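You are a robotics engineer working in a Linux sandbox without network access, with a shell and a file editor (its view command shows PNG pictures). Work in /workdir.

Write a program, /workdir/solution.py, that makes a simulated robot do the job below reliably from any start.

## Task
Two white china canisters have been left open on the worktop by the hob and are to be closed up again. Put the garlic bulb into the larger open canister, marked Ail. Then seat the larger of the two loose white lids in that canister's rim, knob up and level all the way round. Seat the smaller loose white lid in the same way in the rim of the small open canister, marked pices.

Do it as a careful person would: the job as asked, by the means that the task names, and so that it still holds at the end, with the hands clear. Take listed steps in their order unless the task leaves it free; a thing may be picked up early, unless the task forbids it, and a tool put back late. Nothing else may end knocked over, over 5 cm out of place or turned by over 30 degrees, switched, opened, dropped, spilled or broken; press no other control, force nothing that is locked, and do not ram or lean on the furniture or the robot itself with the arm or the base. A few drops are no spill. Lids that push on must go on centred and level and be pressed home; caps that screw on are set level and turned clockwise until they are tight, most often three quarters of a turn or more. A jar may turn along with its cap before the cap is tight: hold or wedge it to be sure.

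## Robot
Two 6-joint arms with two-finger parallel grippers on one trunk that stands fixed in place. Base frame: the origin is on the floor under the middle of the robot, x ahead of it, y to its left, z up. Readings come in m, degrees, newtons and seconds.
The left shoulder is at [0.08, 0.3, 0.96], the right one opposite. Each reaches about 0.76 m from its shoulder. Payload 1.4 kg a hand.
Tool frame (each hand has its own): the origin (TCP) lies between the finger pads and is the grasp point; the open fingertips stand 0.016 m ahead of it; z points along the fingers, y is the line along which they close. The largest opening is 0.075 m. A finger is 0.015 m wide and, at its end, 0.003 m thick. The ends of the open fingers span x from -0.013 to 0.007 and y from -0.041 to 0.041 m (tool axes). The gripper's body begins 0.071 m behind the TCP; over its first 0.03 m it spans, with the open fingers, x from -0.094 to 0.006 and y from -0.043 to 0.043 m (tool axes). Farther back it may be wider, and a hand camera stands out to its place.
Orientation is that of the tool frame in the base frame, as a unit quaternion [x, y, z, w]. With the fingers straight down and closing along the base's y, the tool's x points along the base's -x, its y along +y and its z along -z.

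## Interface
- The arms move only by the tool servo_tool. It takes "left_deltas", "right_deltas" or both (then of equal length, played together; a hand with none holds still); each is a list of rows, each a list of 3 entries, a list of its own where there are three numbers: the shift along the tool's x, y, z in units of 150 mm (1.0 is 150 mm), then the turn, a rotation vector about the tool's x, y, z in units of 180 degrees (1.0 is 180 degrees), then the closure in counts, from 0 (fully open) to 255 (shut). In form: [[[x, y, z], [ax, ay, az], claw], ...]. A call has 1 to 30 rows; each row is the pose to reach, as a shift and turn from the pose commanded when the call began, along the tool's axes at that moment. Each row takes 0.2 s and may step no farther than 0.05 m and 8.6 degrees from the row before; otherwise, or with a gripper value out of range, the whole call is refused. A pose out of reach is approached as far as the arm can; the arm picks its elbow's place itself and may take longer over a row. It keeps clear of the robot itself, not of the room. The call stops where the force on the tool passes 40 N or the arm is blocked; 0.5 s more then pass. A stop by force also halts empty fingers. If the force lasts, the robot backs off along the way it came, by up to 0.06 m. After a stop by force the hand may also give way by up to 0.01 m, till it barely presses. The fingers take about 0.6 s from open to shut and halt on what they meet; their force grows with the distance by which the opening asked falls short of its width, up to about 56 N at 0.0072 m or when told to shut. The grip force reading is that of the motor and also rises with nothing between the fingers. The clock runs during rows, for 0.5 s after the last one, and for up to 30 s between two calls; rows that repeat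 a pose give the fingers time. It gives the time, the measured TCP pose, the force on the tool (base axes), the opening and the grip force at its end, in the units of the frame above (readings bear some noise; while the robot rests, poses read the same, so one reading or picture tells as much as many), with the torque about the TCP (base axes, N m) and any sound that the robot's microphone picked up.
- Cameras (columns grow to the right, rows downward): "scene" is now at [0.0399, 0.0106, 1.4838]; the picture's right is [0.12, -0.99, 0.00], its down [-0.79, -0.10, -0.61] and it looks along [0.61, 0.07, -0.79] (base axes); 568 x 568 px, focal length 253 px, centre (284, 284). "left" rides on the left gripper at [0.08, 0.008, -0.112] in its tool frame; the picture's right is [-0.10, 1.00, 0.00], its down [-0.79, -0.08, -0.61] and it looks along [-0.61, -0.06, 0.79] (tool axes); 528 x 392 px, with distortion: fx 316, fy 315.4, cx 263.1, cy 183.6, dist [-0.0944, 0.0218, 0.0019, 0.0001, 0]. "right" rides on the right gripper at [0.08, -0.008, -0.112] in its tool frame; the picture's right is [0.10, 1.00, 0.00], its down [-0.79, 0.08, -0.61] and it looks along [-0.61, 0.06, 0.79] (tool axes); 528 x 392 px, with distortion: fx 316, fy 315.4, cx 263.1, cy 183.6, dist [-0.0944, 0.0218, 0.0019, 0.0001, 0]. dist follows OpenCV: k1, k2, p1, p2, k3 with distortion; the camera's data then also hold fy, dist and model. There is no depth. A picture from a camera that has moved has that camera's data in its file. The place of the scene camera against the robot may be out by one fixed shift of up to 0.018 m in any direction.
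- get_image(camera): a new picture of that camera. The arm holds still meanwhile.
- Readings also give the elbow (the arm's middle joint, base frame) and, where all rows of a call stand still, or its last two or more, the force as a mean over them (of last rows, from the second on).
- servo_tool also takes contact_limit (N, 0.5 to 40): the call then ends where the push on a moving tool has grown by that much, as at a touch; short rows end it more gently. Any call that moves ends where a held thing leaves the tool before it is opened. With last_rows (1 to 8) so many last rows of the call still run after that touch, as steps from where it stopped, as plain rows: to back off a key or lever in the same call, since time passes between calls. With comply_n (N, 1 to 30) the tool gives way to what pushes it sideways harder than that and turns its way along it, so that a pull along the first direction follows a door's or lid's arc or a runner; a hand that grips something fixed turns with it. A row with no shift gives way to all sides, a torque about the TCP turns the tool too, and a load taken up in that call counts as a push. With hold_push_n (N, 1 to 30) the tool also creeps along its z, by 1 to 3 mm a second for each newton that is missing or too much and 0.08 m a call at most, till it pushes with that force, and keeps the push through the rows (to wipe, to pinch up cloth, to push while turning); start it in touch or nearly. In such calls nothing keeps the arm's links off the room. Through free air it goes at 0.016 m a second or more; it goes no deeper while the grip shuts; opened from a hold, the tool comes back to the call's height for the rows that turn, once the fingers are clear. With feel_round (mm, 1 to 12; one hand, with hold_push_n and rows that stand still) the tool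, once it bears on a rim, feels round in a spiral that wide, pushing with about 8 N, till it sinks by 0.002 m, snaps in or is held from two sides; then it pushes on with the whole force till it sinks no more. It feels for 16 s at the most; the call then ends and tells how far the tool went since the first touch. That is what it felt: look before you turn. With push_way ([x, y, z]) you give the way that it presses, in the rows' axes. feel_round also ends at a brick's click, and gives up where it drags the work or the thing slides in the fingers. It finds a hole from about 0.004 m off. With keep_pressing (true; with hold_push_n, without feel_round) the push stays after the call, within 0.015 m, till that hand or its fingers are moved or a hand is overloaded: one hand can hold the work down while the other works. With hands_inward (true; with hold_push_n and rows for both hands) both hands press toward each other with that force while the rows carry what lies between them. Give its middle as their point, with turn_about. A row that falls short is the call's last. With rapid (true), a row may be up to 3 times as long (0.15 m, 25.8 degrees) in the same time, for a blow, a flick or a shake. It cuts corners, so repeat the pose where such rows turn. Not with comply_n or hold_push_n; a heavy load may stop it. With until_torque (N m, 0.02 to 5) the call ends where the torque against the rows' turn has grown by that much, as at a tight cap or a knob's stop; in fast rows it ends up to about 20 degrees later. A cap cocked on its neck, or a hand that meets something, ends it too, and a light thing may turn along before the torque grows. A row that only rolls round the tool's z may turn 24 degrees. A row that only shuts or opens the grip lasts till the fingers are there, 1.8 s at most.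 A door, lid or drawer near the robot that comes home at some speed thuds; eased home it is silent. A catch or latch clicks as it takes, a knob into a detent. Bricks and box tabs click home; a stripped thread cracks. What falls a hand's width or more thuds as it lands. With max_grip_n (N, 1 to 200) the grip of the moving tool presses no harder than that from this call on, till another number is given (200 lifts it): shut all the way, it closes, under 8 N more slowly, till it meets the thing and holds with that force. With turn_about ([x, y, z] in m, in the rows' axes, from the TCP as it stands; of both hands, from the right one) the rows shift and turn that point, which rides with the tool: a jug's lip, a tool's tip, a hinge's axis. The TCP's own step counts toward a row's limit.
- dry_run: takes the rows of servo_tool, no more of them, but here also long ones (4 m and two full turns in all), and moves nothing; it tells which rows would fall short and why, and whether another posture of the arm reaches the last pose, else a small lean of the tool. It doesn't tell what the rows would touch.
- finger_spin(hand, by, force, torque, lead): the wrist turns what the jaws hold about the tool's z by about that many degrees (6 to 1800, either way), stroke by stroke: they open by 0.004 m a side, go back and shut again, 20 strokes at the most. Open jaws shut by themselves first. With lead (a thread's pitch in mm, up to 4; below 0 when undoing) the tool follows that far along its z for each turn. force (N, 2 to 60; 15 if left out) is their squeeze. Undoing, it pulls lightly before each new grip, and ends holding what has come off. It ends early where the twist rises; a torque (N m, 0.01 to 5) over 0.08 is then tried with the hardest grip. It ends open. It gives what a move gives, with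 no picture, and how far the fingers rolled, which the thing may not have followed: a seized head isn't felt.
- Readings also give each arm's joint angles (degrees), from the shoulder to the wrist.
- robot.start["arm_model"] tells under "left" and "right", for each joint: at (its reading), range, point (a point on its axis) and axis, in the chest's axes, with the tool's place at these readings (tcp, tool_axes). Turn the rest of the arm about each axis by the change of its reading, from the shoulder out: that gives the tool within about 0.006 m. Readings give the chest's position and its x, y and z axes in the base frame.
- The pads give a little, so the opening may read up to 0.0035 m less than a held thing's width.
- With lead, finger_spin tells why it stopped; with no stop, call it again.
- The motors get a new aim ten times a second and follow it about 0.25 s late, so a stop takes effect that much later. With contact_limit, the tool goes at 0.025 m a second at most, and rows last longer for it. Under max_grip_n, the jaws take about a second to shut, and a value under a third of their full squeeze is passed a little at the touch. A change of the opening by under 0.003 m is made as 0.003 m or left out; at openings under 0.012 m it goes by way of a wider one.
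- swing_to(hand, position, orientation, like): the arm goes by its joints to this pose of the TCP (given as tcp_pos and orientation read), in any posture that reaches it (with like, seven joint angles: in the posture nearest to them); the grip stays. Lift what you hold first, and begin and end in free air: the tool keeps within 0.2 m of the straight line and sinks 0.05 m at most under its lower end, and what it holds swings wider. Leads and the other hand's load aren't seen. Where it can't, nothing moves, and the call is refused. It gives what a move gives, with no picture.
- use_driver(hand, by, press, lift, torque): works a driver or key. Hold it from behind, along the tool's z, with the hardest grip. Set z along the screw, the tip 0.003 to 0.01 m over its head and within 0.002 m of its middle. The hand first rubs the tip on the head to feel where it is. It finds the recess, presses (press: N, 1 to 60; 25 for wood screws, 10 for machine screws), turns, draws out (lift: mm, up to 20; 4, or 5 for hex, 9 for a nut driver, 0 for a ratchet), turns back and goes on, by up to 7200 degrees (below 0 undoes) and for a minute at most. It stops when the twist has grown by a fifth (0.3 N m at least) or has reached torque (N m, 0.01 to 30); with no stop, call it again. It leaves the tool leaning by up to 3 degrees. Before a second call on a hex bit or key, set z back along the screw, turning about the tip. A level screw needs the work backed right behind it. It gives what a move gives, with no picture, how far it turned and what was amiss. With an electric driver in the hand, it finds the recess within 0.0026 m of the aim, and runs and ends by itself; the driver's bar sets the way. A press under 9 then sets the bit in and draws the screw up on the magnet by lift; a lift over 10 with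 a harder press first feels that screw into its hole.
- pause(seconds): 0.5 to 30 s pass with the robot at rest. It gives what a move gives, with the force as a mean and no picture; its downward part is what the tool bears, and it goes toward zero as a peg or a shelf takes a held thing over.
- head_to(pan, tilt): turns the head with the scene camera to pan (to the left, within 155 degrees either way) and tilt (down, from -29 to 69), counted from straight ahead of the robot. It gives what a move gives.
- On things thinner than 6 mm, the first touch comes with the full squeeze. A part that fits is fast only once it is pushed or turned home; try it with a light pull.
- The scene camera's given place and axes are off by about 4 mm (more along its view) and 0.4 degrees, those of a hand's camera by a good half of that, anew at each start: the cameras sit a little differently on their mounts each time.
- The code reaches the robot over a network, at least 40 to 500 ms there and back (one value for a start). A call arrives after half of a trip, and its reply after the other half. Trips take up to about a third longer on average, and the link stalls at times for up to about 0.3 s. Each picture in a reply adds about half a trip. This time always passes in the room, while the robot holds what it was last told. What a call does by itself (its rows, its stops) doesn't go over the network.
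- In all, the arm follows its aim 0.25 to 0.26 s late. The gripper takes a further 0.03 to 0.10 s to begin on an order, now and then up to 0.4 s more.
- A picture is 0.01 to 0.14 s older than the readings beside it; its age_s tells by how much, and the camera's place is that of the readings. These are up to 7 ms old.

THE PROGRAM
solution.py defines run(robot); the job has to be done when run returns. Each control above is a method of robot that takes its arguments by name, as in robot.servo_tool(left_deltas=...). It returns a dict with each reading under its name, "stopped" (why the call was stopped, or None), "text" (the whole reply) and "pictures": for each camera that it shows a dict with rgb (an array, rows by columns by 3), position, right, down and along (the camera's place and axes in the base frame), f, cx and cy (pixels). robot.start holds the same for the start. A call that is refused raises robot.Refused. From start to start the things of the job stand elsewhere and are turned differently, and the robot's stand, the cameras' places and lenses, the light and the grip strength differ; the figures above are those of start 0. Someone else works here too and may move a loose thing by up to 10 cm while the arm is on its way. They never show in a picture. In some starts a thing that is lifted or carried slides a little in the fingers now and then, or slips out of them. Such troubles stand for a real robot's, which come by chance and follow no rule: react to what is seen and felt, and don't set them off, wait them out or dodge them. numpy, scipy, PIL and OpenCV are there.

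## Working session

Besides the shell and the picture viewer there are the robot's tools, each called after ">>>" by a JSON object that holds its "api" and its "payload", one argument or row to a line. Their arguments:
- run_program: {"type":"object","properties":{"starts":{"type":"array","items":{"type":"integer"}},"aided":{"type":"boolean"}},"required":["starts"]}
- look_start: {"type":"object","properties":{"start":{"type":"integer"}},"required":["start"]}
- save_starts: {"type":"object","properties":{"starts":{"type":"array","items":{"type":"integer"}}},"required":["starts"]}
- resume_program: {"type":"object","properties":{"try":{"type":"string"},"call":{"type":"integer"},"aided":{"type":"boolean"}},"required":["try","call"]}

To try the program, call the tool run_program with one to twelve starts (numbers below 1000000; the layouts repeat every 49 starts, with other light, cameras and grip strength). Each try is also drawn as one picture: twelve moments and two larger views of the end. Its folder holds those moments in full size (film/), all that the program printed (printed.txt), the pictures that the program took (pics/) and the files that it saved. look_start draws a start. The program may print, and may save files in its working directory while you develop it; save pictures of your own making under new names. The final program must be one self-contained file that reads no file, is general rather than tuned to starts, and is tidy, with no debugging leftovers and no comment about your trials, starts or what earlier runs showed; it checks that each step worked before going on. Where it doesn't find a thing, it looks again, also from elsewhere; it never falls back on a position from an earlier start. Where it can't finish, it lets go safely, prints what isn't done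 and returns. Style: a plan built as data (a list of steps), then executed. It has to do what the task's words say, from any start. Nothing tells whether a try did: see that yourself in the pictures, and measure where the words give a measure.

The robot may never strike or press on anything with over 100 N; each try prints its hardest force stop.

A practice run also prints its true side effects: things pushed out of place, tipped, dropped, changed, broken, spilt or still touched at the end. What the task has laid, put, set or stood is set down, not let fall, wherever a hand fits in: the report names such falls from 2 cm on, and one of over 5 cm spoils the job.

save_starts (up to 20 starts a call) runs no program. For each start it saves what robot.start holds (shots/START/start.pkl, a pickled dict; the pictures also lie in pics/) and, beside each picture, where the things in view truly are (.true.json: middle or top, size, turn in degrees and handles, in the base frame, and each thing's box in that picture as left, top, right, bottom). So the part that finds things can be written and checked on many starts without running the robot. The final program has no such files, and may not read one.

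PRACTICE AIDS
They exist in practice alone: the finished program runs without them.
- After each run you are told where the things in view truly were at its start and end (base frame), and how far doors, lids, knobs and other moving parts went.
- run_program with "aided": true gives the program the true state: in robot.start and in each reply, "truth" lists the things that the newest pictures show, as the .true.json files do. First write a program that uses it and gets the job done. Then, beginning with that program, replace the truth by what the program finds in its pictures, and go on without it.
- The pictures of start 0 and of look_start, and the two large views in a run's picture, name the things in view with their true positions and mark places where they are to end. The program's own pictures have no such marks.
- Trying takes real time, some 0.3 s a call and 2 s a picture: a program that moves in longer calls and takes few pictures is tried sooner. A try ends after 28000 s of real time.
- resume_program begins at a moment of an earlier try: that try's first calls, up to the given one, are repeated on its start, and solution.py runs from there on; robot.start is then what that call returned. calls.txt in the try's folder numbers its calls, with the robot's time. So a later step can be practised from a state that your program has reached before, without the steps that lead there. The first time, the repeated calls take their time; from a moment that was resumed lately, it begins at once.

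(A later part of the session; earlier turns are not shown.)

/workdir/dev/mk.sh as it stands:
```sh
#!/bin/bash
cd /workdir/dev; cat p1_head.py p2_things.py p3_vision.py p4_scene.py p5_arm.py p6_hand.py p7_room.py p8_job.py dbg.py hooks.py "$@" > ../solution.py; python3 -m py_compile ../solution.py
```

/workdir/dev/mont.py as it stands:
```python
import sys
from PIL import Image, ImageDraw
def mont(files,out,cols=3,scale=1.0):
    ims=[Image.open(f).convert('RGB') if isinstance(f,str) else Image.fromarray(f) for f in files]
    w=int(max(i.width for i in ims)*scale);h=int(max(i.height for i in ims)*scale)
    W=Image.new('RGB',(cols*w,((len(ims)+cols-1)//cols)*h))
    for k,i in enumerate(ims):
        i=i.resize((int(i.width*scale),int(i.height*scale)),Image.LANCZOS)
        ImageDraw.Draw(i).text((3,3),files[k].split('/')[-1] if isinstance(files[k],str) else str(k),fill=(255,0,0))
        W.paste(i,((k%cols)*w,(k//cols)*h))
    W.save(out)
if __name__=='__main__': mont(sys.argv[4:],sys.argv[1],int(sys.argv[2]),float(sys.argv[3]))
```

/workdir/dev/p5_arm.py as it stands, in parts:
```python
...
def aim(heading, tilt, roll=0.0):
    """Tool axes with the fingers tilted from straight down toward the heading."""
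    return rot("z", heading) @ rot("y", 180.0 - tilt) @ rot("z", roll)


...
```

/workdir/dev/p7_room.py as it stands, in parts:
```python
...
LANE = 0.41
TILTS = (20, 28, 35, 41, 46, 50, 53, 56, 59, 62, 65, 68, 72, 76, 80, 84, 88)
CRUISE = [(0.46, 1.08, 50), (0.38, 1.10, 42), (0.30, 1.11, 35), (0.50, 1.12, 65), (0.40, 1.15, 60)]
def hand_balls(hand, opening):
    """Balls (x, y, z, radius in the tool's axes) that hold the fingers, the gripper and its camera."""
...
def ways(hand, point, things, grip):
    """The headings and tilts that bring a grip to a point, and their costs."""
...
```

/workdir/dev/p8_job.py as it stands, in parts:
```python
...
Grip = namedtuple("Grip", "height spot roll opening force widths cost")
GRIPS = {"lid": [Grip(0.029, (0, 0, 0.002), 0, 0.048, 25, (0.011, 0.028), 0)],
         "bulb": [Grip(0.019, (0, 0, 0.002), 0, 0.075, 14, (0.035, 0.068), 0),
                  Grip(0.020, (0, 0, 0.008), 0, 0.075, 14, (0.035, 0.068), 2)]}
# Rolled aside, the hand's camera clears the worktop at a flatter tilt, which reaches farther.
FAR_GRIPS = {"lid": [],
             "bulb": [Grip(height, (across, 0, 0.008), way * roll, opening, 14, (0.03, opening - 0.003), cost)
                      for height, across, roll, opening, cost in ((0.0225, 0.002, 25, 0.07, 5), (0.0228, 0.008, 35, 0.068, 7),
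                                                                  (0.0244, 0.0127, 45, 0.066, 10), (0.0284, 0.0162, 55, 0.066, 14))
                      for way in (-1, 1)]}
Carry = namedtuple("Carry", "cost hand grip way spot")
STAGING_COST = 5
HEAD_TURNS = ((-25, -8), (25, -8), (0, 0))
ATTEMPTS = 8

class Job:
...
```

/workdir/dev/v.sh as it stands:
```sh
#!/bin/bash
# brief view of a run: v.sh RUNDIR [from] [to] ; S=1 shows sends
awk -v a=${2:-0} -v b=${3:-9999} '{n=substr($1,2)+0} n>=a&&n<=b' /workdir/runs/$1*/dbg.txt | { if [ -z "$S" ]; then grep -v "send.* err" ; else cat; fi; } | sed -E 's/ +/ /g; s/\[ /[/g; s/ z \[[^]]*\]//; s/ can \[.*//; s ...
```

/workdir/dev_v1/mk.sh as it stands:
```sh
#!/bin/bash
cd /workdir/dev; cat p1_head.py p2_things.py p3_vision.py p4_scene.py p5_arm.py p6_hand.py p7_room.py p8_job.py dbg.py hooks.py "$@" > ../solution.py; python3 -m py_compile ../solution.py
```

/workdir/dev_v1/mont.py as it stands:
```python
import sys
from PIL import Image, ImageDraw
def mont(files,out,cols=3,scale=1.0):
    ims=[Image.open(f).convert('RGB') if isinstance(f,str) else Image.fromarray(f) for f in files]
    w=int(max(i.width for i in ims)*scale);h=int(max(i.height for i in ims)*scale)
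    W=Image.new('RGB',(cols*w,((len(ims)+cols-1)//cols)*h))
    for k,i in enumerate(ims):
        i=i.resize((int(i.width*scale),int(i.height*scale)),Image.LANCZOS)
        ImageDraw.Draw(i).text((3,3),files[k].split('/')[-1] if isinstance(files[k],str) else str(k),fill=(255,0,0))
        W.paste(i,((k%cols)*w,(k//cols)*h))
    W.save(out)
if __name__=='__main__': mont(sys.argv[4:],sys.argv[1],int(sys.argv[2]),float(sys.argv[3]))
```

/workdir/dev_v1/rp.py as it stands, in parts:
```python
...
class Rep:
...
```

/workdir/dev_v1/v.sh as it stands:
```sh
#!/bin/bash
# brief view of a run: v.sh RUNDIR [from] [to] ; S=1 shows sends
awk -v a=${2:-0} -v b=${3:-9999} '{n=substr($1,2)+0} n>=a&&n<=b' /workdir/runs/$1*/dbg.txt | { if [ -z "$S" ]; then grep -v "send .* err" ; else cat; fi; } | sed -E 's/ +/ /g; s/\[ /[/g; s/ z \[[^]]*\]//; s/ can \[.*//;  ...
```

View /tmp/m.png

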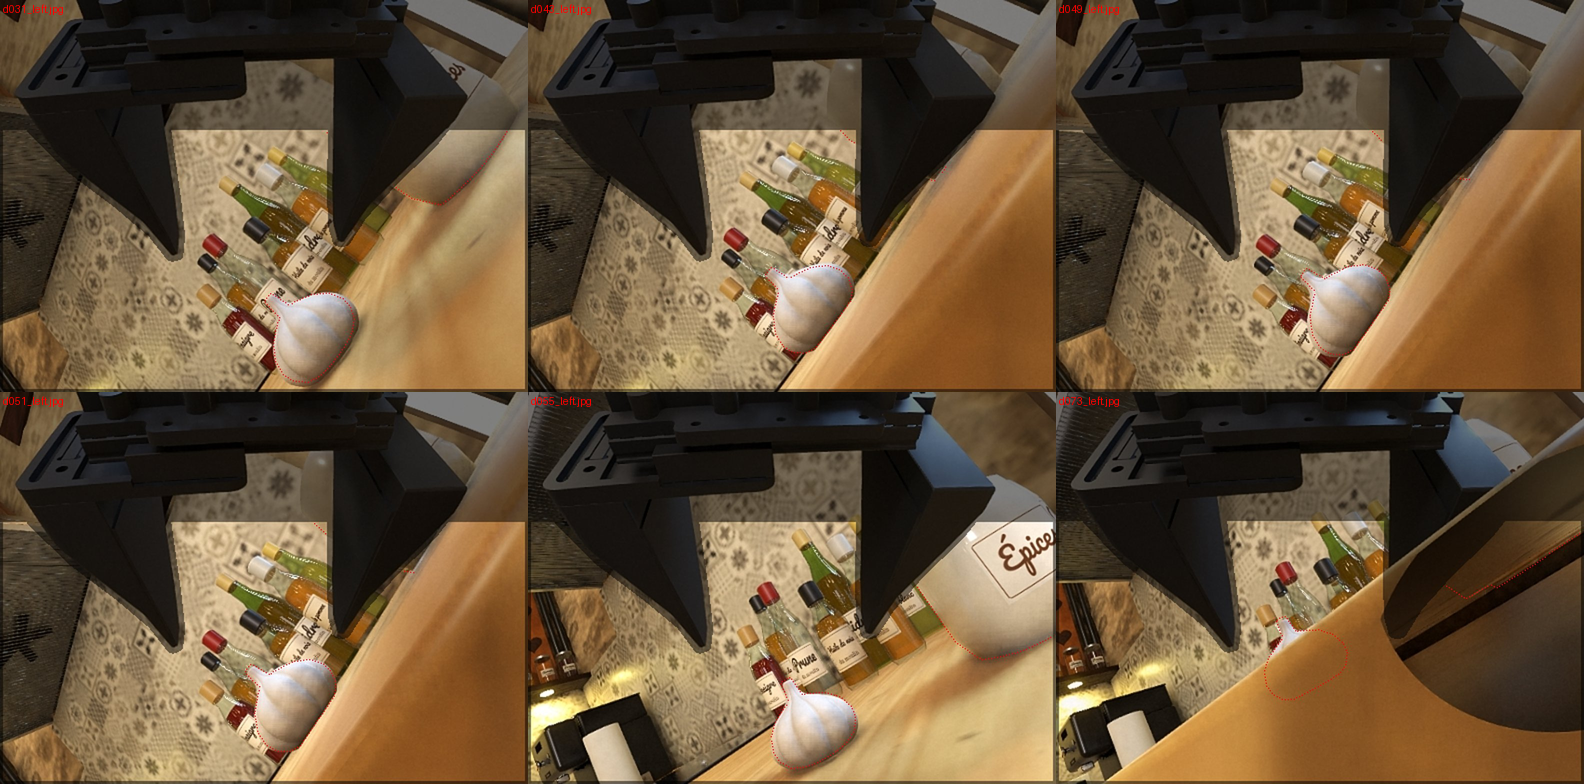

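View /workdir/runs/023_start34/film.png

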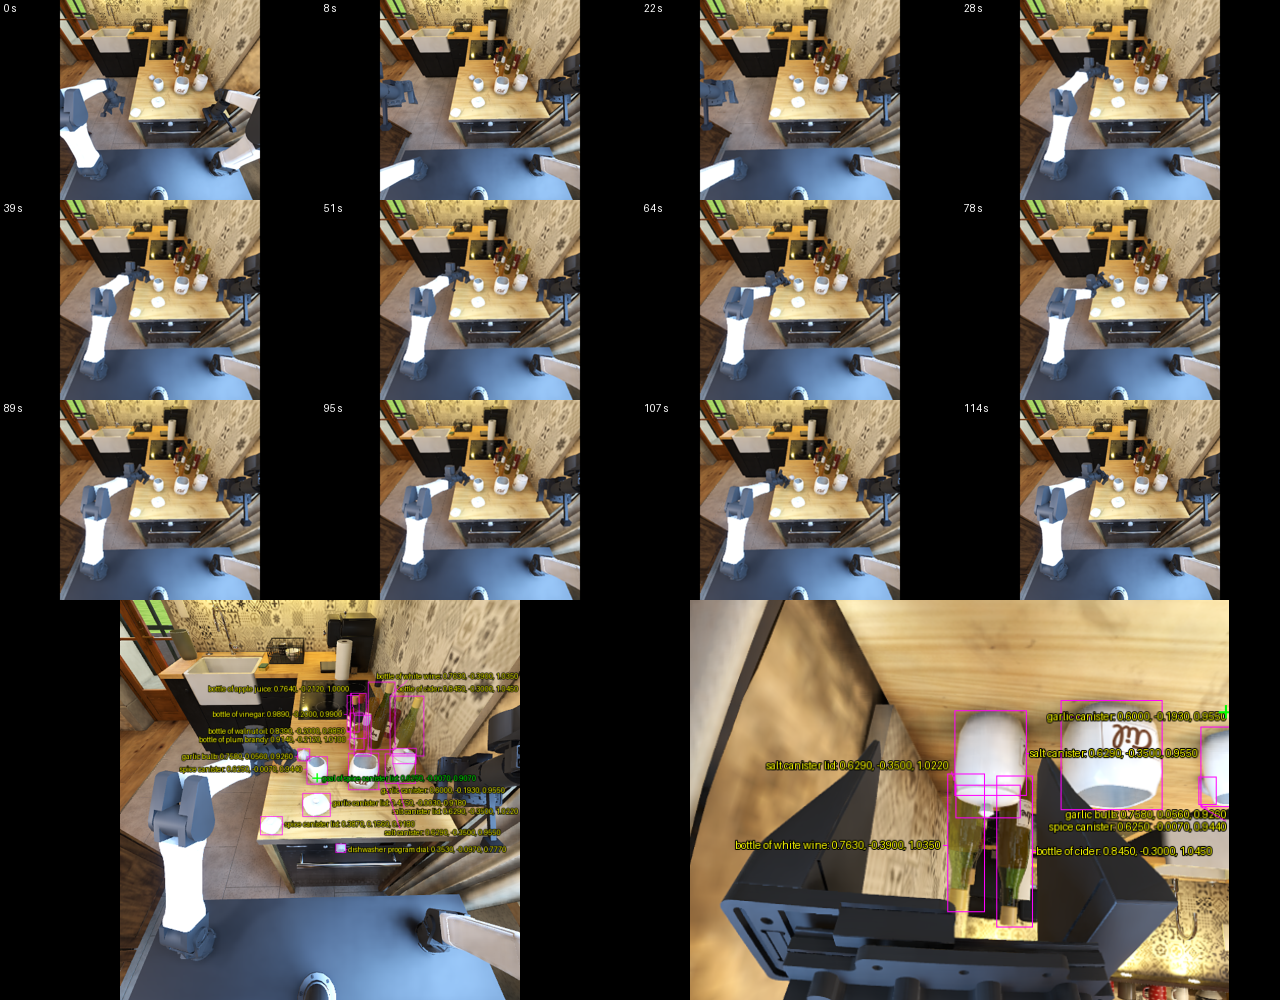

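```bash
cd /workdir/dev; ./mk.sh; cat rp.py; python3 /tmp/reach2.py; cd ..; python3 /tmp/lay.py | head -60; python3 dev/mont.py /tmp/m.png 2 1.4 shots/34/pics/*scene.png shots/46/pics/*scene.png
```

```text
"""helpers to replay logged pictures"""
import pickle,os,sys
import numpy as np
exec(open('/workdir/solution.py').read().split('def run(robot)')[0])
class Rep:
    Refused=Exception
    def __init__(s,run): s.L=pickle.load(open(f'/workdir/runs/{run}/log.pkl','rb'));s.start=s.L[0][2];s.i=0
    def get_image(s,camera): return s.L[s.i][2]
def at(j,r,i):
    """bring the job to call i"""
    r.i=i
    for k in range(i,-1,-1):
        if 'left_tcp_pos' in r.L[k][2]:
            for h in j.hands: h.note(r.L[k][2])
            break
25 62 h,across [22.5  2. ] tips [array([ -5.7, -33. ,  11.9]), array([ 8.2, 30.4, 38. ])] bulb y -30.0 22.0 (np.float64(0.716), array([-6. , 62. ,  6.2]))
35 66 h,across [22.8  8. ] tips [array([ -4.9, -33. ,  11.7]), array([10.9, 22.7, 47.4])] bulb y -30.0 19.0 (np.float64(0.736), array([-12. ,  68. ,   6.8]))
45 72 h,across [24.4 12.7] tips [array([ -4.2, -33. ,  11.4]), array([10.2, 13.7, 55.8])] bulb y -30.0 19.0 (np.float64(0.752), array([-12. ,  72. ,   8.6]))
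55 78 h,across [28.4 16.2] tips [array([ -3.6, -33. ,  11.6]), array([ 7.7,  4.9, 64.5])] bulb y -31.0 17.0 (np.float64(0.764), array([-12. ,  76. ,   9.2]))
0 C(58,-14)68/54 c(65,12)61/72 L(44,0)49/49 l(34,15)32/53 g(58,24)53/75 S(78,-14)
1 C(70,-0)70/70 c(56,22)50/72 L(55,-7)62/54 l(33,11)33/50 g(68,37)62/91 S -- 
2 C(52,-10)61/51 c(52,14)49/63 L(43,2)46/49 l(35,12)34/51 g(63,29)57/82 S(75,-7)
3 C(63,-2)65/63 c(62,24)56/77 L(52,13)49/62 l(48,32)42/75 g(57,38)52/85 S -- 
4 C(65,-10)71/62 c(64,8)62/69 L(50,0)53/53 l(47,27)41/70 g(65,27)59/81 S -- 
5 C(78,-25)91/72 c(68,0)69/69 L(57,-5)62/57 l(51,13)48/62 g(68,15)63/76 S -- 
6 C(66,-19)78/61 c(68,7)67/72 L(60,-2)63/61 l(47,1)51/52 g(64,27)58/81 S -- 
7 C(65,-12)73/62 c(71,8)68/75 L(50,-4)56/52 l(39,9)39/51 g(49,17)45/63 S(79,-20)
8 C(66,-19)77/61 c(74,2)73/75 L(55,-9)62/53 l(61,8)60/67 g(77,20)71/87 S -- 
9 C(63,-21)77/58 c(64,6)63/68 L(57,-5)62/57 l(37,12)35/52 g(50,14)47/63 S(76,-16)
10 C(66,-10)72/63 c(61,9)59/67 L(52,-5)58/52 l(45,2)48/51 g(68,21)62/80 S(82,-17)
11 C(70,5)68/73 c(62,22)57/76 L(49,8)49/58 l(51,27)45/73 g(60,33)54/83 S -- 
12 C(56,-0)59/59 c(56,24)51/74 L(44,9)43/55 l(35,16)32/55 g(51,34)45/79 S -- 
13 C(64,-15)74/60 c(63,11)60/70 L(51,-4)56/52 l(50,16)46/63 g(64,31)58/84 S(81,-18)
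14 C(58,-12)67/55 c(68,7)66/72 L(46,3)49/52 l(54,15)50/65 g(68,23)62/81 S -- 
15 C(50,-15)63/47 c(65,-2)67/65 L(54,1)56/57 l(41,14)38/56 g(67,9)65/72 S(58,-32)
16 C(64,-19)76/59 c(60,5)60/64 L(50,-6)57/50 l(52,14)49/64 g(48,23)43/68 S -- 
17 C(68,-14)76/64 c(67,9)65/73 L(50,-8)58/50 l(54,12)51/64 g(59,24)53/76 S -- 
18 C(57,-3)61/58 c(60,15)56/70 L(44,5)46/52 l(38,14)36/55 g(49,23)44/68 S(75,-7)
19 C(75,-13)82/71 c(68,-1)69/69 L(51,-10)60/49 l(56,4)56/60 g(73,19)68/83 S -- 
20 C(70,2)69/71 c(61,16)57/71 L(48,-0)52/51 l(44,11)43/56 g(69,32)63/88 S -- 
21 C(68,-1)69/68 c(60,10)58/67 L(49,2)51/53 l(46,17)42/62 g(72,26)66/86 S -- 
22 C(59,-17)71/54 c(60,15)56/70 L(46,-1)51/49 l(36,11)36/51 g(66,40)61/92 S -- 
23 C(67,-10)73/64 c(66,16)62/76 L(59,3)59/62 l(44,10)42/55 g(65,33)59/86 S -- 
24 C(72,-8)76/70 c(74,10)71/78 L(50,3)51/55 l(56,17)51/68 g(71,29)65/88 S -- 
25 C(64,-5)68/63 c(68,18)63/79 L(48,3)50/53 l(42,20)38/62 g(51,30)45/75 S(80,-12)
26 C(53,-12)63/50 c(62,5)61/66 L(45,-1)50/48 l(39,19)35/59 g(54,32)48/78 S(77,-9)
27 C(60,-16)72/56 c(73,-3)75/73 L(52,10)50/62 l(54,21)49/70 g(76,11)72/81 S(67,-30)
28 C(65,-15)74/61 c(70,7)68/73 L(55,9)53/62 l(43,17)39/60 g(66,38)61/91 S -- 
29 C(65,-15)74/61 c(67,12)64/74 L(47,-5)54/48 l(48,14)45/61 g(57,26)52/76 S -- 
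30 C(62,-15)72/58 c(58,10)56/66 L(53,-4)58/54 l(47,5)48/53 g(55,27)49/75 S -- 
31 C(72,-14)80/68 c(69,14)65/77 L(50,-4)56/51 l(53,19)48/68 g(71,40)65/95 S -- 
32 C(63,-18)75/59 c(68,-0)69/69 L(54,-6)60/53 l(38,11)37/52 g(73,18)68/83 S(82,-17)
33 C(54,-15)66/50 c(65,2)65/67 L(52,0)55/55 l(38,11)37/52 g(58,12)55/67 S(58,-32)
34 C(60,-19)73/55 c(62,-1)64/64 L(48,-0)51/51 l(39,16)36/56 g(76,6)74/78 S(63,-35)
35 C(60,-6)64/59 c(65,18)61/76 L(50,9)49/59 l(42,22)37/64 g(61,34)55/85 S(75,-10)
36 C(66,-18)76/61 c(68,12)64/75 L(57,-4)61/57 l(43,2)46/49 g(73,29)67/89 S -- 
37 C(57,-14)67/54 c(55,9)53/62 L(46,-3)52/48 l(40,12)38/54 g(67,29)61/85 S(78,-14)
38 C(56,-8)63/54 c(59,16)54/70 L(44,2)48/50 l(37,9)38/50 g(49,29)43/73 S(75,-10)
39 C(74,-4)77/73 c(70,11)67/76 L(52,-5)58/52 l(56,12)53/66 g(74,22)68/86 S -- 
40 C(49,-29)73/43 c(62,-13)71/59 L(48,-4)54/49 l(60,16)56/71 g(71,14)67/79 S(63,-35)
41 C(62,-9)68/60 c(63,19)58/76 L(46,11)44/57 l(42,21)37/62 g(59,31)53/81 S -- 
42 C(73,-6)76/71 c(63,10)60/69 L(44,3)46/50 l(53,16)49/65 g(60,32)54/82 S -- 
43 C(59,-15)70/55 c(68,11)65/74 L(49,3)51/54 l(42,13)40/56 g(50,22)45/68 S(77,-15)
44 C(69,-14)77/65 c(69,17)64/78 L(51,7)51/58 l(33,13)32/51 g(58,25)53/76 S -- 
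45 C(54,-14)65/50 c(64,14)60/72 L(47,-2)52/49 l(43,10)42/54 g(54,32)48/78 S(75,-17)
46 C(58,-19)71/53 c(71,-2)73/71 L(54,-1)57/56 l(67,22)62/80 g(79,8)76/82 S(73,-33)
47 C(59,-11)67/56 c(65,14)61/74 L(46,-2)51/48 l(32,11)32/49 g(53,31)47/77 S(76,-16)
48 C(67,-8)72/65 c(63,9)61/69 L(49,-3)54/51 l(44,10)43/55 g(57,25)51/75 S(82,-17)
```

View /tmp/m.png

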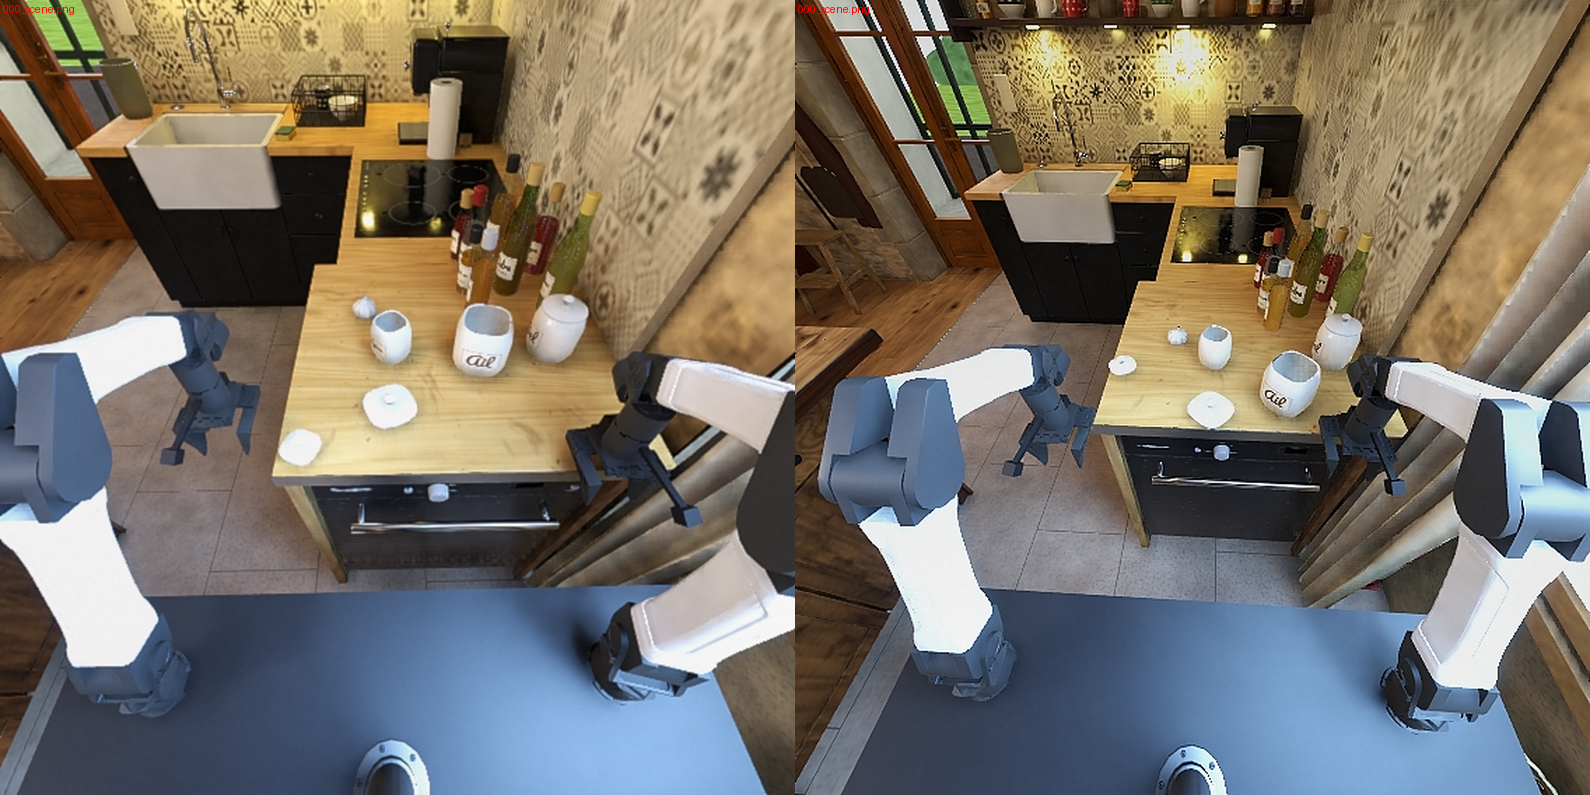

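```bash
cd /workdir; S=1 dev/v.sh 022_start34 0 34; echo; S=1 dev/v.sh 022_start46 0 34
```

```text
[1 4s] send left 15 err spare 125 q4 66 F [2.2 -0.1 1.9] op 75.0 
[1 4s] send-miss left err [-2.4 -1.7 2.8]
[2 8s] send right 15 err spare 122 q4 66 F [1. -0.3 1.6] op 75.0 
[2 8s] send-miss right err [-0.7 0.3 6.5]
[3 8s] survey lc(604,-192,-9)0.77 sc(630,-2,39)0.87 ll(477,2,26)0.92 sl(388,164,-22)0.87 gg(768,61,-0)0.91 sc(633,-353,0)0.86
[4 16s] send left 10 err spare 42 q4 86 F [-3.2 1.7 -4.6] op 75.0 
[4 16s] send-miss left err [-0.6 -0.6 -0.4]
[5 16s] look left lc:0.77/0.48 sc:0.87/0.47 ll:0.96/1.00 sl:0.98/0.34 gg:0.89/1.00 sc:0.93/0.43 shift [1.6 5.5 -2. ] tilt 22 s43 
[6 22s] send left 10 err spare 126 q4 65 F [3.2 -1.7 5.1] op 75.0 
[6 22s] send-miss left err [-2.1 0.2 2.4]
[7 25s] send right 9 err spare 43 q4 86 F [-2.3 -1.4 -2.6] op 75.0 
[7 25s] send-miss right err [-1.6 -0.9 -0.2]
[8 25s] look right lc:0.87/0.76 sc:0.91/0.43 ll:0.91/1.00 sl:0.88/0.18 gg:0.87/0.43 sc:0.93/1.00 shift [11.2 10.7 -0.1] tilt 21 s46 
[9 30s] send right 10 err spare 132 q4 63 F [2.6 0.9 2.7] op 75.0 
[9 30s] send-miss right err [-1.4 0.9 2.2]
[9 30s] PLAN garlic cost 46.8 left grip 8/55 way [-54.7 76. ] off bearing -36 off axis 35 (array([50. , 17.5, 90. ]), 0)
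[10 43s] send left 29 err spare 46 q4 -6 F [-8.1 0.9 0.1] op 75.0 
[10 43s] send-miss left err [-0.2 2.1 0.6]
[11 43s] look left sc?:0.42/0.23 gg:0.84/1.00 sc?:0.37/0.37 shift [6. 1. -0.8] tilt 74 s47 
[12 47s] send left 8 err spare 36 q4 -9 F [-3.2 1.1 1.2] op 75.0 
[12 47s] send-miss left err [0.1 -0.3 3.2]
[13 47s] look left gg:0.83/1.00 sc?:0.42/0.38 shift [7.4 -0.7 -2.8] tilt 76 s37 
[14 49s] send left 1 err spare 36 q4 -9 F [-4.1 1. 0.9] op 66.0 
[15 52s] send left 8 err spare 21 q4 -7 F [-9.2 1.6 0. ] op 66.0 
[15 52s] send-miss left err [1.1 -0.3 1.6]
[16 52s] look left gg:0.74/0.92 sc?:0.49/0.30 shift [6.8 -0.9 -3.2] tilt 76 s21 
[17 58s] send left 5 err spare 21 q4 -7 F [-3.1 1.1 1.2] op 0.0 {'max_grip_n': 14}
[18 60s] send left 3 err spare 21 q4 -7 F [-3.9 2.2 1.3] op 66.3 
[18 60s] TROUBLE the left hand didn't get hold of the garlic
[19 61s] send left 3 err spare 21 q4 -7 F [-4.4 0.7 1. ] op 66.3 
[20 65s] send left 16 err spare 33 q4 -6 F [8.3 -2.3 -0.2] op 66.3 
[20 65s] send-miss left err [-0.7 0.7 -3.1]
[21 72s] send left 29 err spare 129 q4 64 F [1.9 0.5 1.6] op 75.0 
[21 72s] send-miss left err [-1.9 -2. 1.7]
[22 72s] survey lc(603,-190,-12)0.77 sc(627,-4,39)0.87 ll(478,1,23)0.92 sl(390,161,-24)0.87 gg(781,64,-0)0.92 sc(632,-348,0)0.86
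[22 72s] PLAN garlic cost 46.6 left grip 8/55 way [-48.1 76. ] off bearing -30 off axis 42 (array([50. , 17.5, 90. ]), 0)
[23 85s] send left 27 err spare 57 q4 -14 F [-13.1 2.7 0.6] op 75.0 
[23 85s] send-miss left err [0.3 1.6 2.3]
[24 85s] look left sc?:0.48/0.21 gg:0.90/1.00 sc?:0.23/0.25 shift [7.2 -2.9 -1.6] tilt 76 s58 
[25 89s] send left 8 err spare 36 q4 -11 F [-6.9 1.6 0.2] op 75.0 
[25 89s] send-miss left err [-0. 0.8 2.9]
[26 89s] look left gg:0.84/1.00 sc?:0.42/0.17 shift [8.2 -3.4 -2.5] tilt 76 s36 
[27 91s] send left 1 err spare 36 q4 -11 F [-5. 0.8 1.3] op 66.0 
[28 94s] send left 10 err spare 18 q4 -8 F [-9.5 3. 0. ] op 66.0 
[28 94s] send-miss left err [1.1 0.6 1.2]
[29 94s] look left gg:0.75/0.93 sc?:0.04/0.06 shift [7. -4.1 -3.3] tilt 76 s17 
[30 100s] send left 5 err spare 18 q4 -8 F [2.6 -0.1 0.8] op 0.0 {'max_grip_n': 14}
[31 102s] send left 3 err spare 18 q4 -8 F [-5. 1.7 1.5] op 66.0 
[31 102s] TROUBLE the left hand didn't get hold of the garlic
[32 103s] send left 3 err spare 18 q4 -8 F [-5.1 2.9 0.9] op 66.0 
[33 107s] send left 18 err spare 30 q4 -7 F [8.2 -2.3 0.6] op 66.0 
[33 107s] send-miss left err [0. -0.1 -2.2]
[34 114s] send left 27 err spare 129 q4 64 F [2.3 0.7 1.9] op 75.0 
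[34 114s] send-miss left err [-2.5 -2. 1.7]

[1 4s] send left 15 err spare 125 q4 66 F [0.8 0.1 1.9] op 75.0 
[1 4s] send-miss left err [-0.8 -0.2 0.4]
[2 7s] send right 15 err spare 125 q4 66 F [7.5 8.5 -2.1] op 74.3 
[2 7s] send-miss right err [-0.1 26.1 -12.5]
[3 7s] survey lc(577,-186,45)0.85 sc(712,-16,60)0.91 ll(535,-10,49)0.93 sl(670,223,28)0.98 gg(790,89,-0)0.92 sc(732,-326,0)0.93
[4 15s] send left 10 err spare 42 q4 86 F [-0.3 0.8 -0.5] op 75.0 
[4 15s] send-miss left err [-0.2 0.3 -0.3]
[5 15s] look left lc:0.85/0.71 sc:0.91/1.00 ll:0.93/0.90 sl:0.94/0.78 gg:0.93/1.00 shift [-0.8 4.1 3.8] tilt 24 s43 
[6 20s] send left 10 err spare 129 q4 65 F [2. 0.1 3.2] op 75.0 
[6 20s] send-miss left err [-2.3 -0.6 2.8]
[7 23s] send right 10 err spare 42 q4 86 F [-3.2 -1.7 -3.4] op 75.0 
[7 23s] send-miss right err [-0.3 -0.4 -1.4]
[8 23s] look right lc:0.82/0.81 sc:0.87/0.92 ll:0.95/1.00 sl:0.98/1.00 gg:0.96/0.41 sc:0.95/0.68 shift [-2.2 2.4 3.3] tilt 24 s43 
[9 29s] send right 10 err spare 127 q4 65 F [7. 10. 3.] op 74.3 
[9 29s] send-miss right err [16.5 21.5 8.8]
[9 29s] PLAN garlic cost 46.7 left grip 8/55 way [-40.1 76. ] off bearing -24 off axis -40 (array([55. , 12.5, 90. ]), 0)
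[10 40s] send left 25 err spare 40 q4 2 F [-0.2 0.6 0. ] op 75.0 
[10 40s] send-miss left err [0.4 0.1 2. ]
[11 40s] look left sc:0.72/0.34 gg:0.75/1.00 sc:0.65/0.15 shift [-1.5 6.5 -1.6] tilt 69 s40 
[12 44s] send left 8 err spare 30 q4 -8 F [-3.7 1.4 -0.4] op 75.0 
[12 44s] send-miss left err [0.5 0.4 3.2]
[13 44s] look left sc?:0.31/0.42 gg:0.75/1.00 shift [-0.7 6.2 -2.2] tilt 76 s30 
[14 46s] send left 1 err spare 30 q4 -8 F [-7.8 2.3 0. ] op 65.9 
[15 51s] send left 21 err spare 9 q4 -2 F [-8.3 2.8 0.3] op 65.9 
[15 51s] send-miss left err [0. 0.4 1.1]
[16 51s] look left sc?:0.46/0.15 gg:0.64/0.92 shift [-1.1 6.1 -2.2] tilt 76 s10 
[17 57s] send left 5 err spare 9 q4 -2 F [-5.1 1.7 0.8] op 0.0 {'max_grip_n': 14}
[18 58s] send left 3 err spare 9 q4 -2 F [-7.8 1.6 0.3] op 65.7 
[18 58s] TROUBLE the left hand didn't get hold of the garlic
[19 59s] send left 3 err spare 9 q4 -2 F [-6.7 1.3 0.3] op 65.7 
[21 68s] send left 35 err spare 23 q4 -3 F [8.6 -1.9 -0.4] op 65.7 
[21 68s] send-miss left err [-1.1 1.4 -3.5]
[22 73s] send left 25 err spare 123 q4 68 F [2. -0.6 2.1] op 74.9 
[22 73s] send-miss left err [-3.2 -0.6 1.9]
[23 73s] survey lc(578,-185,45)0.85 sc(713,-16,58)0.91 ll(535,-10,49)0.93 sl(670,221,29)0.98 gg(800,94,0)0.94 sc(731,-324,-0)0.93
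[23 73s] TROUBLE no hand can bring the garlic to the large canister
[24 73s] survey lc(578,-185,45)0.85 sc(713,-16,58)0.91 ll(535,-10,49)0.93 sl(670,221,29)0.98 gg(800,94,0)0.94 sc(731,-324,-0)0.93
[24 73s] TROUBLE no hand can bring the garlic to the large canister
[25 73s] survey lc(578,-185,45)0.85 sc(713,-16,58)0.91 ll(535,-10,49)0.93 sl(670,221,29)0.98 gg(800,94,0)0.94 sc(731,-324,-0)0.93
[25 73s] TROUBLE no hand can bring the garlic to the large canister
[26 73s] survey lc(578,-185,45)0.85 sc(713,-16,58)0.91 ll(535,-10,49)0.93 sl(670,221,29)0.98 gg(800,94,0)0.94 sc(731,-324,-0)0.93
[26 73s] TROUBLE no hand can bring the garlic to the large canister
[27 73s] survey lc(578,-185,45)0.85 sc(713,-16,58)0.91 ll(535,-10,49)0.93 sl(670,221,29)0.98 gg(800,94,0)0.94 sc(731,-324,-0)0.93
[27 73s] TROUBLE no hand can bring the garlic to the large canister
[28 73s] survey lc(578,-185,45)0.85 sc(713,-16,58)0.91 ll(535,-10,49)0.93 sl(670,221,29)0.98 gg(800,94,0)0.94 sc(731,-324,-0)0.93
[28 73s] TROUBLE no hand can bring the garlic to the large canister
[29 73s] survey lc(578,-185,45)0.85 sc(713,-16,58)0.91 ll(535,-10,49)0.93 sl(670,221,29)0.98 gg(800,94,0)0.94 sc(731,-324,-0)0.93
[29 73s] TROUBLE no hand can bring the garlic to the large canister
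```

```bash
cd /workdir/dev; python3 - <<'E'
s=open('p8_job.py').read()
a=s.index('# Rolled aside');b=s.index('Carry = ')
s=s[:a]+'''# Rolled aside, the hand's camera clears the worktop at a flatter tilt, which reaches farther.
FAR_GRIPS = {"lid": [],
             "bulb": [Grip(height, (across, 0, ahead), way * roll, opening, 14, (0.025, opening - 0.003), cost)
                      for height, across, ahead, roll, opening, cost in ((0.0225, 0.002, 0.008, 25, 0.07, 5),
                                                                         (0.0228, 0.008, 0.008, 35, 0.068, 7),
                                                                         (0.022, 0.007, 0.013, 35, 0.068, 10),
                                                                         (0.023, 0.0105, 0.012, 45, 0.066, 14),
                                                                         (0.022, 0.01, 0.017, 45, 0.066, 22))
                      for way in (-1, 1)]}
'''+s[b:]
open('p8_job.py','w').write(s)
s=open('p7_room.py').read()
s=s.replace("65, 68, 72, 76, 80","65, 68, 70, 72, 74, 76, 80")
open('p7_room.py','w').write(s)
E
./mk.sh; cat > /tmp/reach3.py <<'E'
exec(open('/workdir/dev/rp.py').read())
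np.set_printoptions(precision=1,suppress=True)
r=Rep('013_start18');j=Job(r);h=j.hands[0]
for g in GRIPS['bulb']+FAR_GRIPS['bulb']:
    best=None
    for d in np.arange(.62,.80,.002):
        w=ways(h,np.array([.06+d,.3,.9+g.height]),[],g)
        if len(w): best=round(d,3),w[w[:,2].argmin()]
    if best:
        R=aim(0,best[1][1],g.roll);p=np.array([0,0,g.height])-R@g.spot;B=hand_balls(h,g.opening);c=(p+B[:,:3]@R.T)[:,2]-B[:,3]
        print(g.roll,g.spot,best,'finger %.1f cam %.1f'%(c[:14].min()*1000,c[17:].min()*1000),[1000*(p+R@(-.001,s*g.opening/2,.012)) for s in(-1,1)])
    else: print(g.roll,g.spot,None)
E
python3 /tmp/reach3.py
```

```text
0 (0, 0, 0.002) (np.float64(0.69), array([ 0. , 56. ,  6.9])) finger 7.3 cam 2.7 [array([  8.8, -37.5,  14.2]), array([ 8.8, 37.5, 14.2])]
0 (0, 0, 0.008) (np.float64(0.694), array([ 0. , 56. ,  5.7])) finger 11.6 cam 7.0 [array([  3.9, -37.5,  18.6]), array([ 3.9, 37.5, 18.6])]
-25 (0.002, 0, 0.008) (np.float64(0.706), array([ 6. , 59. ,  6.4])) finger 2.6 cam 6.9 [array([ 12.4, -30.5,  35.4]), array([-2.8, 33. , 10.1])]
25 (0.002, 0, 0.008) (np.float64(0.718), array([-6., 62.,  7.])) finger 2.5 cam 5.3 [array([ -2.1, -33. ,  10. ]), array([11.8, 30.5, 36.1])]
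-35 (0.008, 0, 0.008) (np.float64(0.728), array([12., 65.,  7.])) finger 2.5 cam 1.6 [array([ 15. , -22.7,  45.5]), array([-1.5, 33. , 10.1])]
35 (0.008, 0, 0.008) (np.float64(0.738), array([-12. ,  68. ,   7.7])) finger 2.5 cam 2.8 [array([ -0.8, -33. ,  10.1]), array([13.8, 22.7, 46.2])]
-35 (0.007, 0, 0.013) (np.float64(0.734), array([12. , 65. ,  7.5])) finger 3.1 cam 2.2 [array([ 10.1, -23.3,  46. ]), array([-6.4, 32.4, 10.7])]
35 (0.007, 0, 0.013) (np.float64(0.742), array([-12. ,  68. ,   7.3])) finger 2.8 cam 3.1 [array([ -5.8, -32.4,  10.4]), array([ 8.8, 23.3, 46.5])]
-45 (0.0105, 0, 0.012) (np.float64(0.746), array([12. , 68. ,  8.3])) finger 1.2 cam 4.1 [array([ 11.8, -15.2,  52.2]), array([-5.7, 31.5,  8.9])]
45 (0.0105, 0, 0.012) (np.float64(0.752), array([-12. ,  70. ,   9.1])) finger 1.0 cam 9.9 [array([ -5.2, -31.5,   8.7]), array([10.8, 15.2, 52.6])]
-45 (0.01, 0, 0.017) (np.float64(0.75), array([12., 68.,  8.])) finger 1.7 cam 4.7 [array([  7. , -15.6,  52.7]), array([-10.5,  31.1,   9.4])]
45 (0.01, 0, 0.017) (np.float64(0.762), array([-12. ,  72. ,   9.6])) finger 1.1 cam 5.4 [array([ -9.6, -31.1,   8.8]), array([ 4.9, 15.6, 53.1])]
```

>>> {"api": "run_program", "payload": {
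  "starts": [34,46],
  "aided": true
}}

```text
start 34: the program ran to its end; ended at 267 s after 115 calls; force stops 0; side effects: none; picture: runs/024_start34/film.png
truly, at the start (base frame, m): garlic bulb middle [0.758, 0.056, 0.926], turned 88.0 degrees; garlic canister middle [0.6, -0.193, 0.955], turned -104.0 degrees; garlic canister lid middle [0.475, -0.003, 0.918], turned 23.0 degrees; spice canister lid middle [0.387, 0.156, 0.918], turned 66.0 degrees; spice canister middle [0.625, -0.007, 0.944], turned -143.0 degrees; dishwasher start button middle [0.362, -0.377, 0.771], slid to -0.0 (shut 0.0, open 0.002); dishwasher program dial middle [0.353, -0.097, 0.777], turned to 0.0 degrees (shut 0.0, open 240.0); salt canister middle [0.629, -0.35, 0.955], turned -180.0 degrees; salt canister lid middle [0.629, -0.35, 1.022], turned -180.0 degrees
truly, at the end (base frame, m): garlic bulb middle [0.594, -0.193, 0.93], turned 116.0 degrees; garlic canister middle [0.6, -0.193, 0.955], turned -104.0 degrees; garlic canister lid middle [0.6, -0.193, 1.022], turned -14.0 degrees; spice canister lid middle [0.625, -0.006, 1.0], turned 40.0 degrees; spice canister middle [0.625, -0.008, 0.944], turned -143.0 degrees; salt canister lid middle [0.629, -0.35, 1.022], turned -180.0 degrees; salt canister middle [0.629, -0.35, 0.955], turned -180.0 degrees; dishwasher program dial middle [0.353, -0.097, 0.777], turned to 0.0 degrees (shut 0.0, open 240.0); bottle of white wine middle [0.763, -0.39, 1.035], turned 161.0 degrees
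truly, parts that move: dishwasher start button slides from 0 (shut) to 2 (open) mm: -0 at the start, -0 to -0 on the way, -0 at the end; dishwasher program dial turns from 0 (shut) to 240 (open) degrees: 0 at the start, 0 to 0 on the way, 0 at the end

start 46: the program ran to its end; ended at 65 s after 16 calls; force stops 0; side effects: none; picture: runs/024_start46/film.png
truly, at the start (base frame, m): garlic bulb middle [0.789, 0.084, 0.926], turned 37.0 degrees; garlic canister middle [0.577, -0.189, 0.955], turned -134.0 degrees; garlic canister lid middle [0.536, -0.014, 0.918], turned -131.0 degrees; spice canister lid middle [0.672, 0.217, 0.918], turned 119.0 degrees; spice canister middle [0.711, -0.021, 0.944], turned 149.0 degrees; dishwasher start button middle [0.512, -0.327, 0.771], slid to -0.0 (shut 0.0, open 0.002); dishwasher program dial middle [0.503, -0.047, 0.777], turned to 0.0 degrees (shut 0.0, open 240.0); dishwasher power button middle [0.512, 0.013, 0.771], slid to -0.0 (shut 0.0, open 0.002); salt canister middle [0.73, -0.327, 0.955], turned -180.0 degrees; salt canister lid middle [0.73, -0.327, 1.022], turned -180.0 degrees
truly, at the end (base frame, m): garlic bulb middle [0.789, 0.084, 0.926], turned 37.0 degrees; garlic canister middle [0.577, -0.189, 0.955], turned -134.0 degrees; garlic canister lid middle [0.536, -0.014, 0.918], turned -131.0 degrees; spice canister lid middle [0.672, 0.217, 0.918], turned 119.0 degrees; spice canister middle [0.711, -0.021, 0.944], turned 149.0 degrees; dishwasher start button middle [0.512, -0.327, 0.771], slid to -0.0 (shut 0.0, open 0.002); salt canister lid middle [0.73, -0.327, 1.022], turned -180.0 degrees; salt canister middle [0.73, -0.327, 0.955], turned -180.0 degrees
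truly, parts that move: dishwasher start button slides from 0 (shut) to 2 (open) mm: -0 at the start, -0 to -0 on the way, -0 at the end; dishwasher program dial turns from 0 (shut) to 240 (open) degrees: 0 at the start, 0 to 0 on the way, 0 at the end; dishwasher power button slides from 0 (shut) to 2 (open) mm: -0 at the start, -0 to -0 on the way, -0 at the end
put the garlic into the large canister: no hand can bring the garlic to the large canister
put the garlic into the large canister: no hand can bring the garlic to the large canister
put the garlic into the large canister: no hand can bring the garlic to the large canister
put the garlic into the large canister: no hand can bring the garlic to the large canister
put the garlic into the large canister: no hand can bring the garlic to the large canister
put the garlic into the large canister: no hand can bring the garlic to the large canister
put the garlic into the large canister: no hand can bring the garlic to the large canister
put the garlic into the large canister: no hand can bring the garlic to the large canister
Not done: put the garlic into the large canister; seat the large lid on the large canister; seat the small lid on the small canister
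```

```bash
cd /workdir; S=1 dev/v.sh 024_start34 9 34; echo; dev/v.sh 024_start46 0 10; python3 dev/mont.py /tmp/m.png 3 0.5 runs/024_start34/d0{1,2}*_left.jpg
```

```text
[9 30s] send right 10 err spare 133 q4 63 F [2.6 0.5 3.9] op 75.0 
[9 30s] send-miss right err [-1.7 1.1 1.7]
[9 30s] PLAN garlic cost 63.1 left grip 17/45 way [-48.7 72. ] off bearing -30 off axis 41 (array([47.5, -12.5, 90. ]), 0)
[10 43s] send left 25 err spare 38 q4 27 F [-6.6 1.3 -1.2] op 75.0 
[10 43s] send-miss left err [0.1 2. 2.1]
[11 43s] look left sc:0.68/0.26 gg:0.74/1.00 sc?:0.24/0.07 shift [0.2 7.8 -2.8] tilt 55 s38 
[12 48s] send left 11 err spare 26 q4 -0 F [-7.7 1.2 -0.3] op 75.0 
[12 48s] send-miss left err [0.8 0.2 3.7]
[13 48s] look left sc:0.59/0.20 gg:0.52/1.00 shift [3.3 8.6 -4.1] tilt 72 s27 
[14 50s] send left 1 err spare 26 q4 -0 F [-8.2 1.7 -0.6] op 66.0 
[15 54s] send left 16 err spare 12 q4 4 F [-8.9 3.2 -0.2] op 66.0 
[15 54s] send-miss left err [-0. 3.1 2.1]
[16 56s] send left 3 err spare 11 q4 4 F [-7.6 2.9 0.3] op 66.0 
[17 56s] look left gg:0.63/0.94 shift [3.6 8.2 -5.4] tilt 72 s11 
[18 59s] send left 5 err spare 11 q4 4 F [-7.3 2.6 -0.2] op 51.7 {'max_grip_n': 14}
[19 64s] send left 17 err spare 8 q4 11 F [14.2 -4. -0.4] op 51.7 
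[19 64s] send-miss left err [-1.8 0.8 -7.6]
[20 64s] look left lc?:0.48/0.06 sc:0.52/0.20 sc:0.70/0.10 shift [3.5 8.2 -5.4] tilt 70 s7 LOAD 0.80 0.84 grip [14.1 0. 12. ] lean 12.8 yaw 11 TRUE [0.759, 0.059, 0.956] yaw 93 tilt 2
[20 64s] PUT [-33.7 65. ] tilt now 70
[22 77s] send left 55 err spare 97 q4 -6 F [-1.7 4. 0.7] op 50.5 
[22 77s] send-miss left err [-0.5 -0.4 -0.6]
[23 77s] look left lc:0.92/0.45 sc:0.98/0.18 shift [7.4 3.1 -8.4] tilt 65 s97 LOAD 0.57 0.90 grip [18.4 -0. 14.7] lean 38.8 yaw 45 TRUE [0.486, -0.136, 0.965] yaw 107 tilt 8
[24 80s] send left 6 err spare 108 q4 -11 F [0.6 -0.5 1.2] op 50.5 
[24 80s] send-miss left err [-1.9 1.2 -5.3]
[25 82s] send left 3 err spare 105 q4 -11 F [-4.3 5.6 -2.1] op 50.5 
[25 82s] send-miss left err [1.3 0.2 0.6]
[26 82s] look left lc:0.89/0.55 sc:0.98/0.23 shift [7.5 2.5 -7.9] tilt 65 s106 LOAD 0.54 0.84 grip [18.4 -0. 14.7] lean 38.1 yaw 46 TRUE [0.486, -0.136, 0.939] yaw 109 tilt 6
[27 84s] send left 4 err spare 112 q4 -13 F [0.2 0.4 2.4] op 50.5 
[27 84s] send-miss left err [0.1 -1.4 2.8]
[28 85s] send left 2 err spare 110 q4 -13 F [-3.8 6.5 -1.1] op 50.5 
[29 87s] send left 2 err spare 110 q4 -13 F [-0.8 1.9 -0.4] op 56.5 
[30 88s] send left 2 err spare 110 q4 -13 F [-1. 2.5 -0.9] op 65.5 
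[31 91s] send left 11 err spare 131 q4 -8 F [2.7 -4. -0.5] op 65.5 
[31 91s] send-miss left err [2.3 -0.6 2.4]
[32 97s] send left 26 err spare 123 q4 66 F [1.2 -0.4 1.6] op 74.5 
[32 97s] send-miss left err [-2.3 -2.1 2.5]
[33 97s] survey lc(602,-190,-12)0.77 sc(628,-3,39)0.88 ll(478,0,23)0.92 sl(390,161,-23)0.87 gg(486,-131,-0)0.90 sc(633,-347,0)0.86
[33 97s] PLAN garlic cost 0.9 right grip 2/0 way [15.6 53. ] off bearing -6 off axis 16 None
[34 104s] send right 13 err spare 274 q4 -1 F [0.1 0. 1.4] op 75.0 
[34 104s] send-miss right err [-0.8 -1. -2.6]

[3 7s] survey lc(577,-186,45)0.86 sc(712,-16,59)0.91 ll(534,-10,49)0.93 sl(670,223,28)0.98 gg(790,89,-0)0.91 sc(732,-326,0)0.93
[5 16s] look left lc:0.84/0.71 sc:0.89/1.00 ll:0.93/0.90 sl:0.94/0.77 gg:0.91/1.00 shift [-1.5 3.5 3.8] tilt 24 s43 
[8 24s] look right lc:0.85/0.82 sc:0.87/0.91 ll:0.95/1.00 sl:0.98/1.00 gg:0.95/0.41 sc:0.94/0.68 shift [-2.7 2.9 3.2] tilt 24 s43 
[9 29s] TROUBLE no hand can bring the garlic to the large canister
[10 29s] survey lc(578,-185,45)0.86 sc(711,-16,58)0.91 ll(535,-10,49)0.93 sl(670,221,29)0.98 gg(790,89,-0)0.91 sc(731,-324,-0)0.93
[10 29s] TROUBLE no hand can bring the garlic to the large canister
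```

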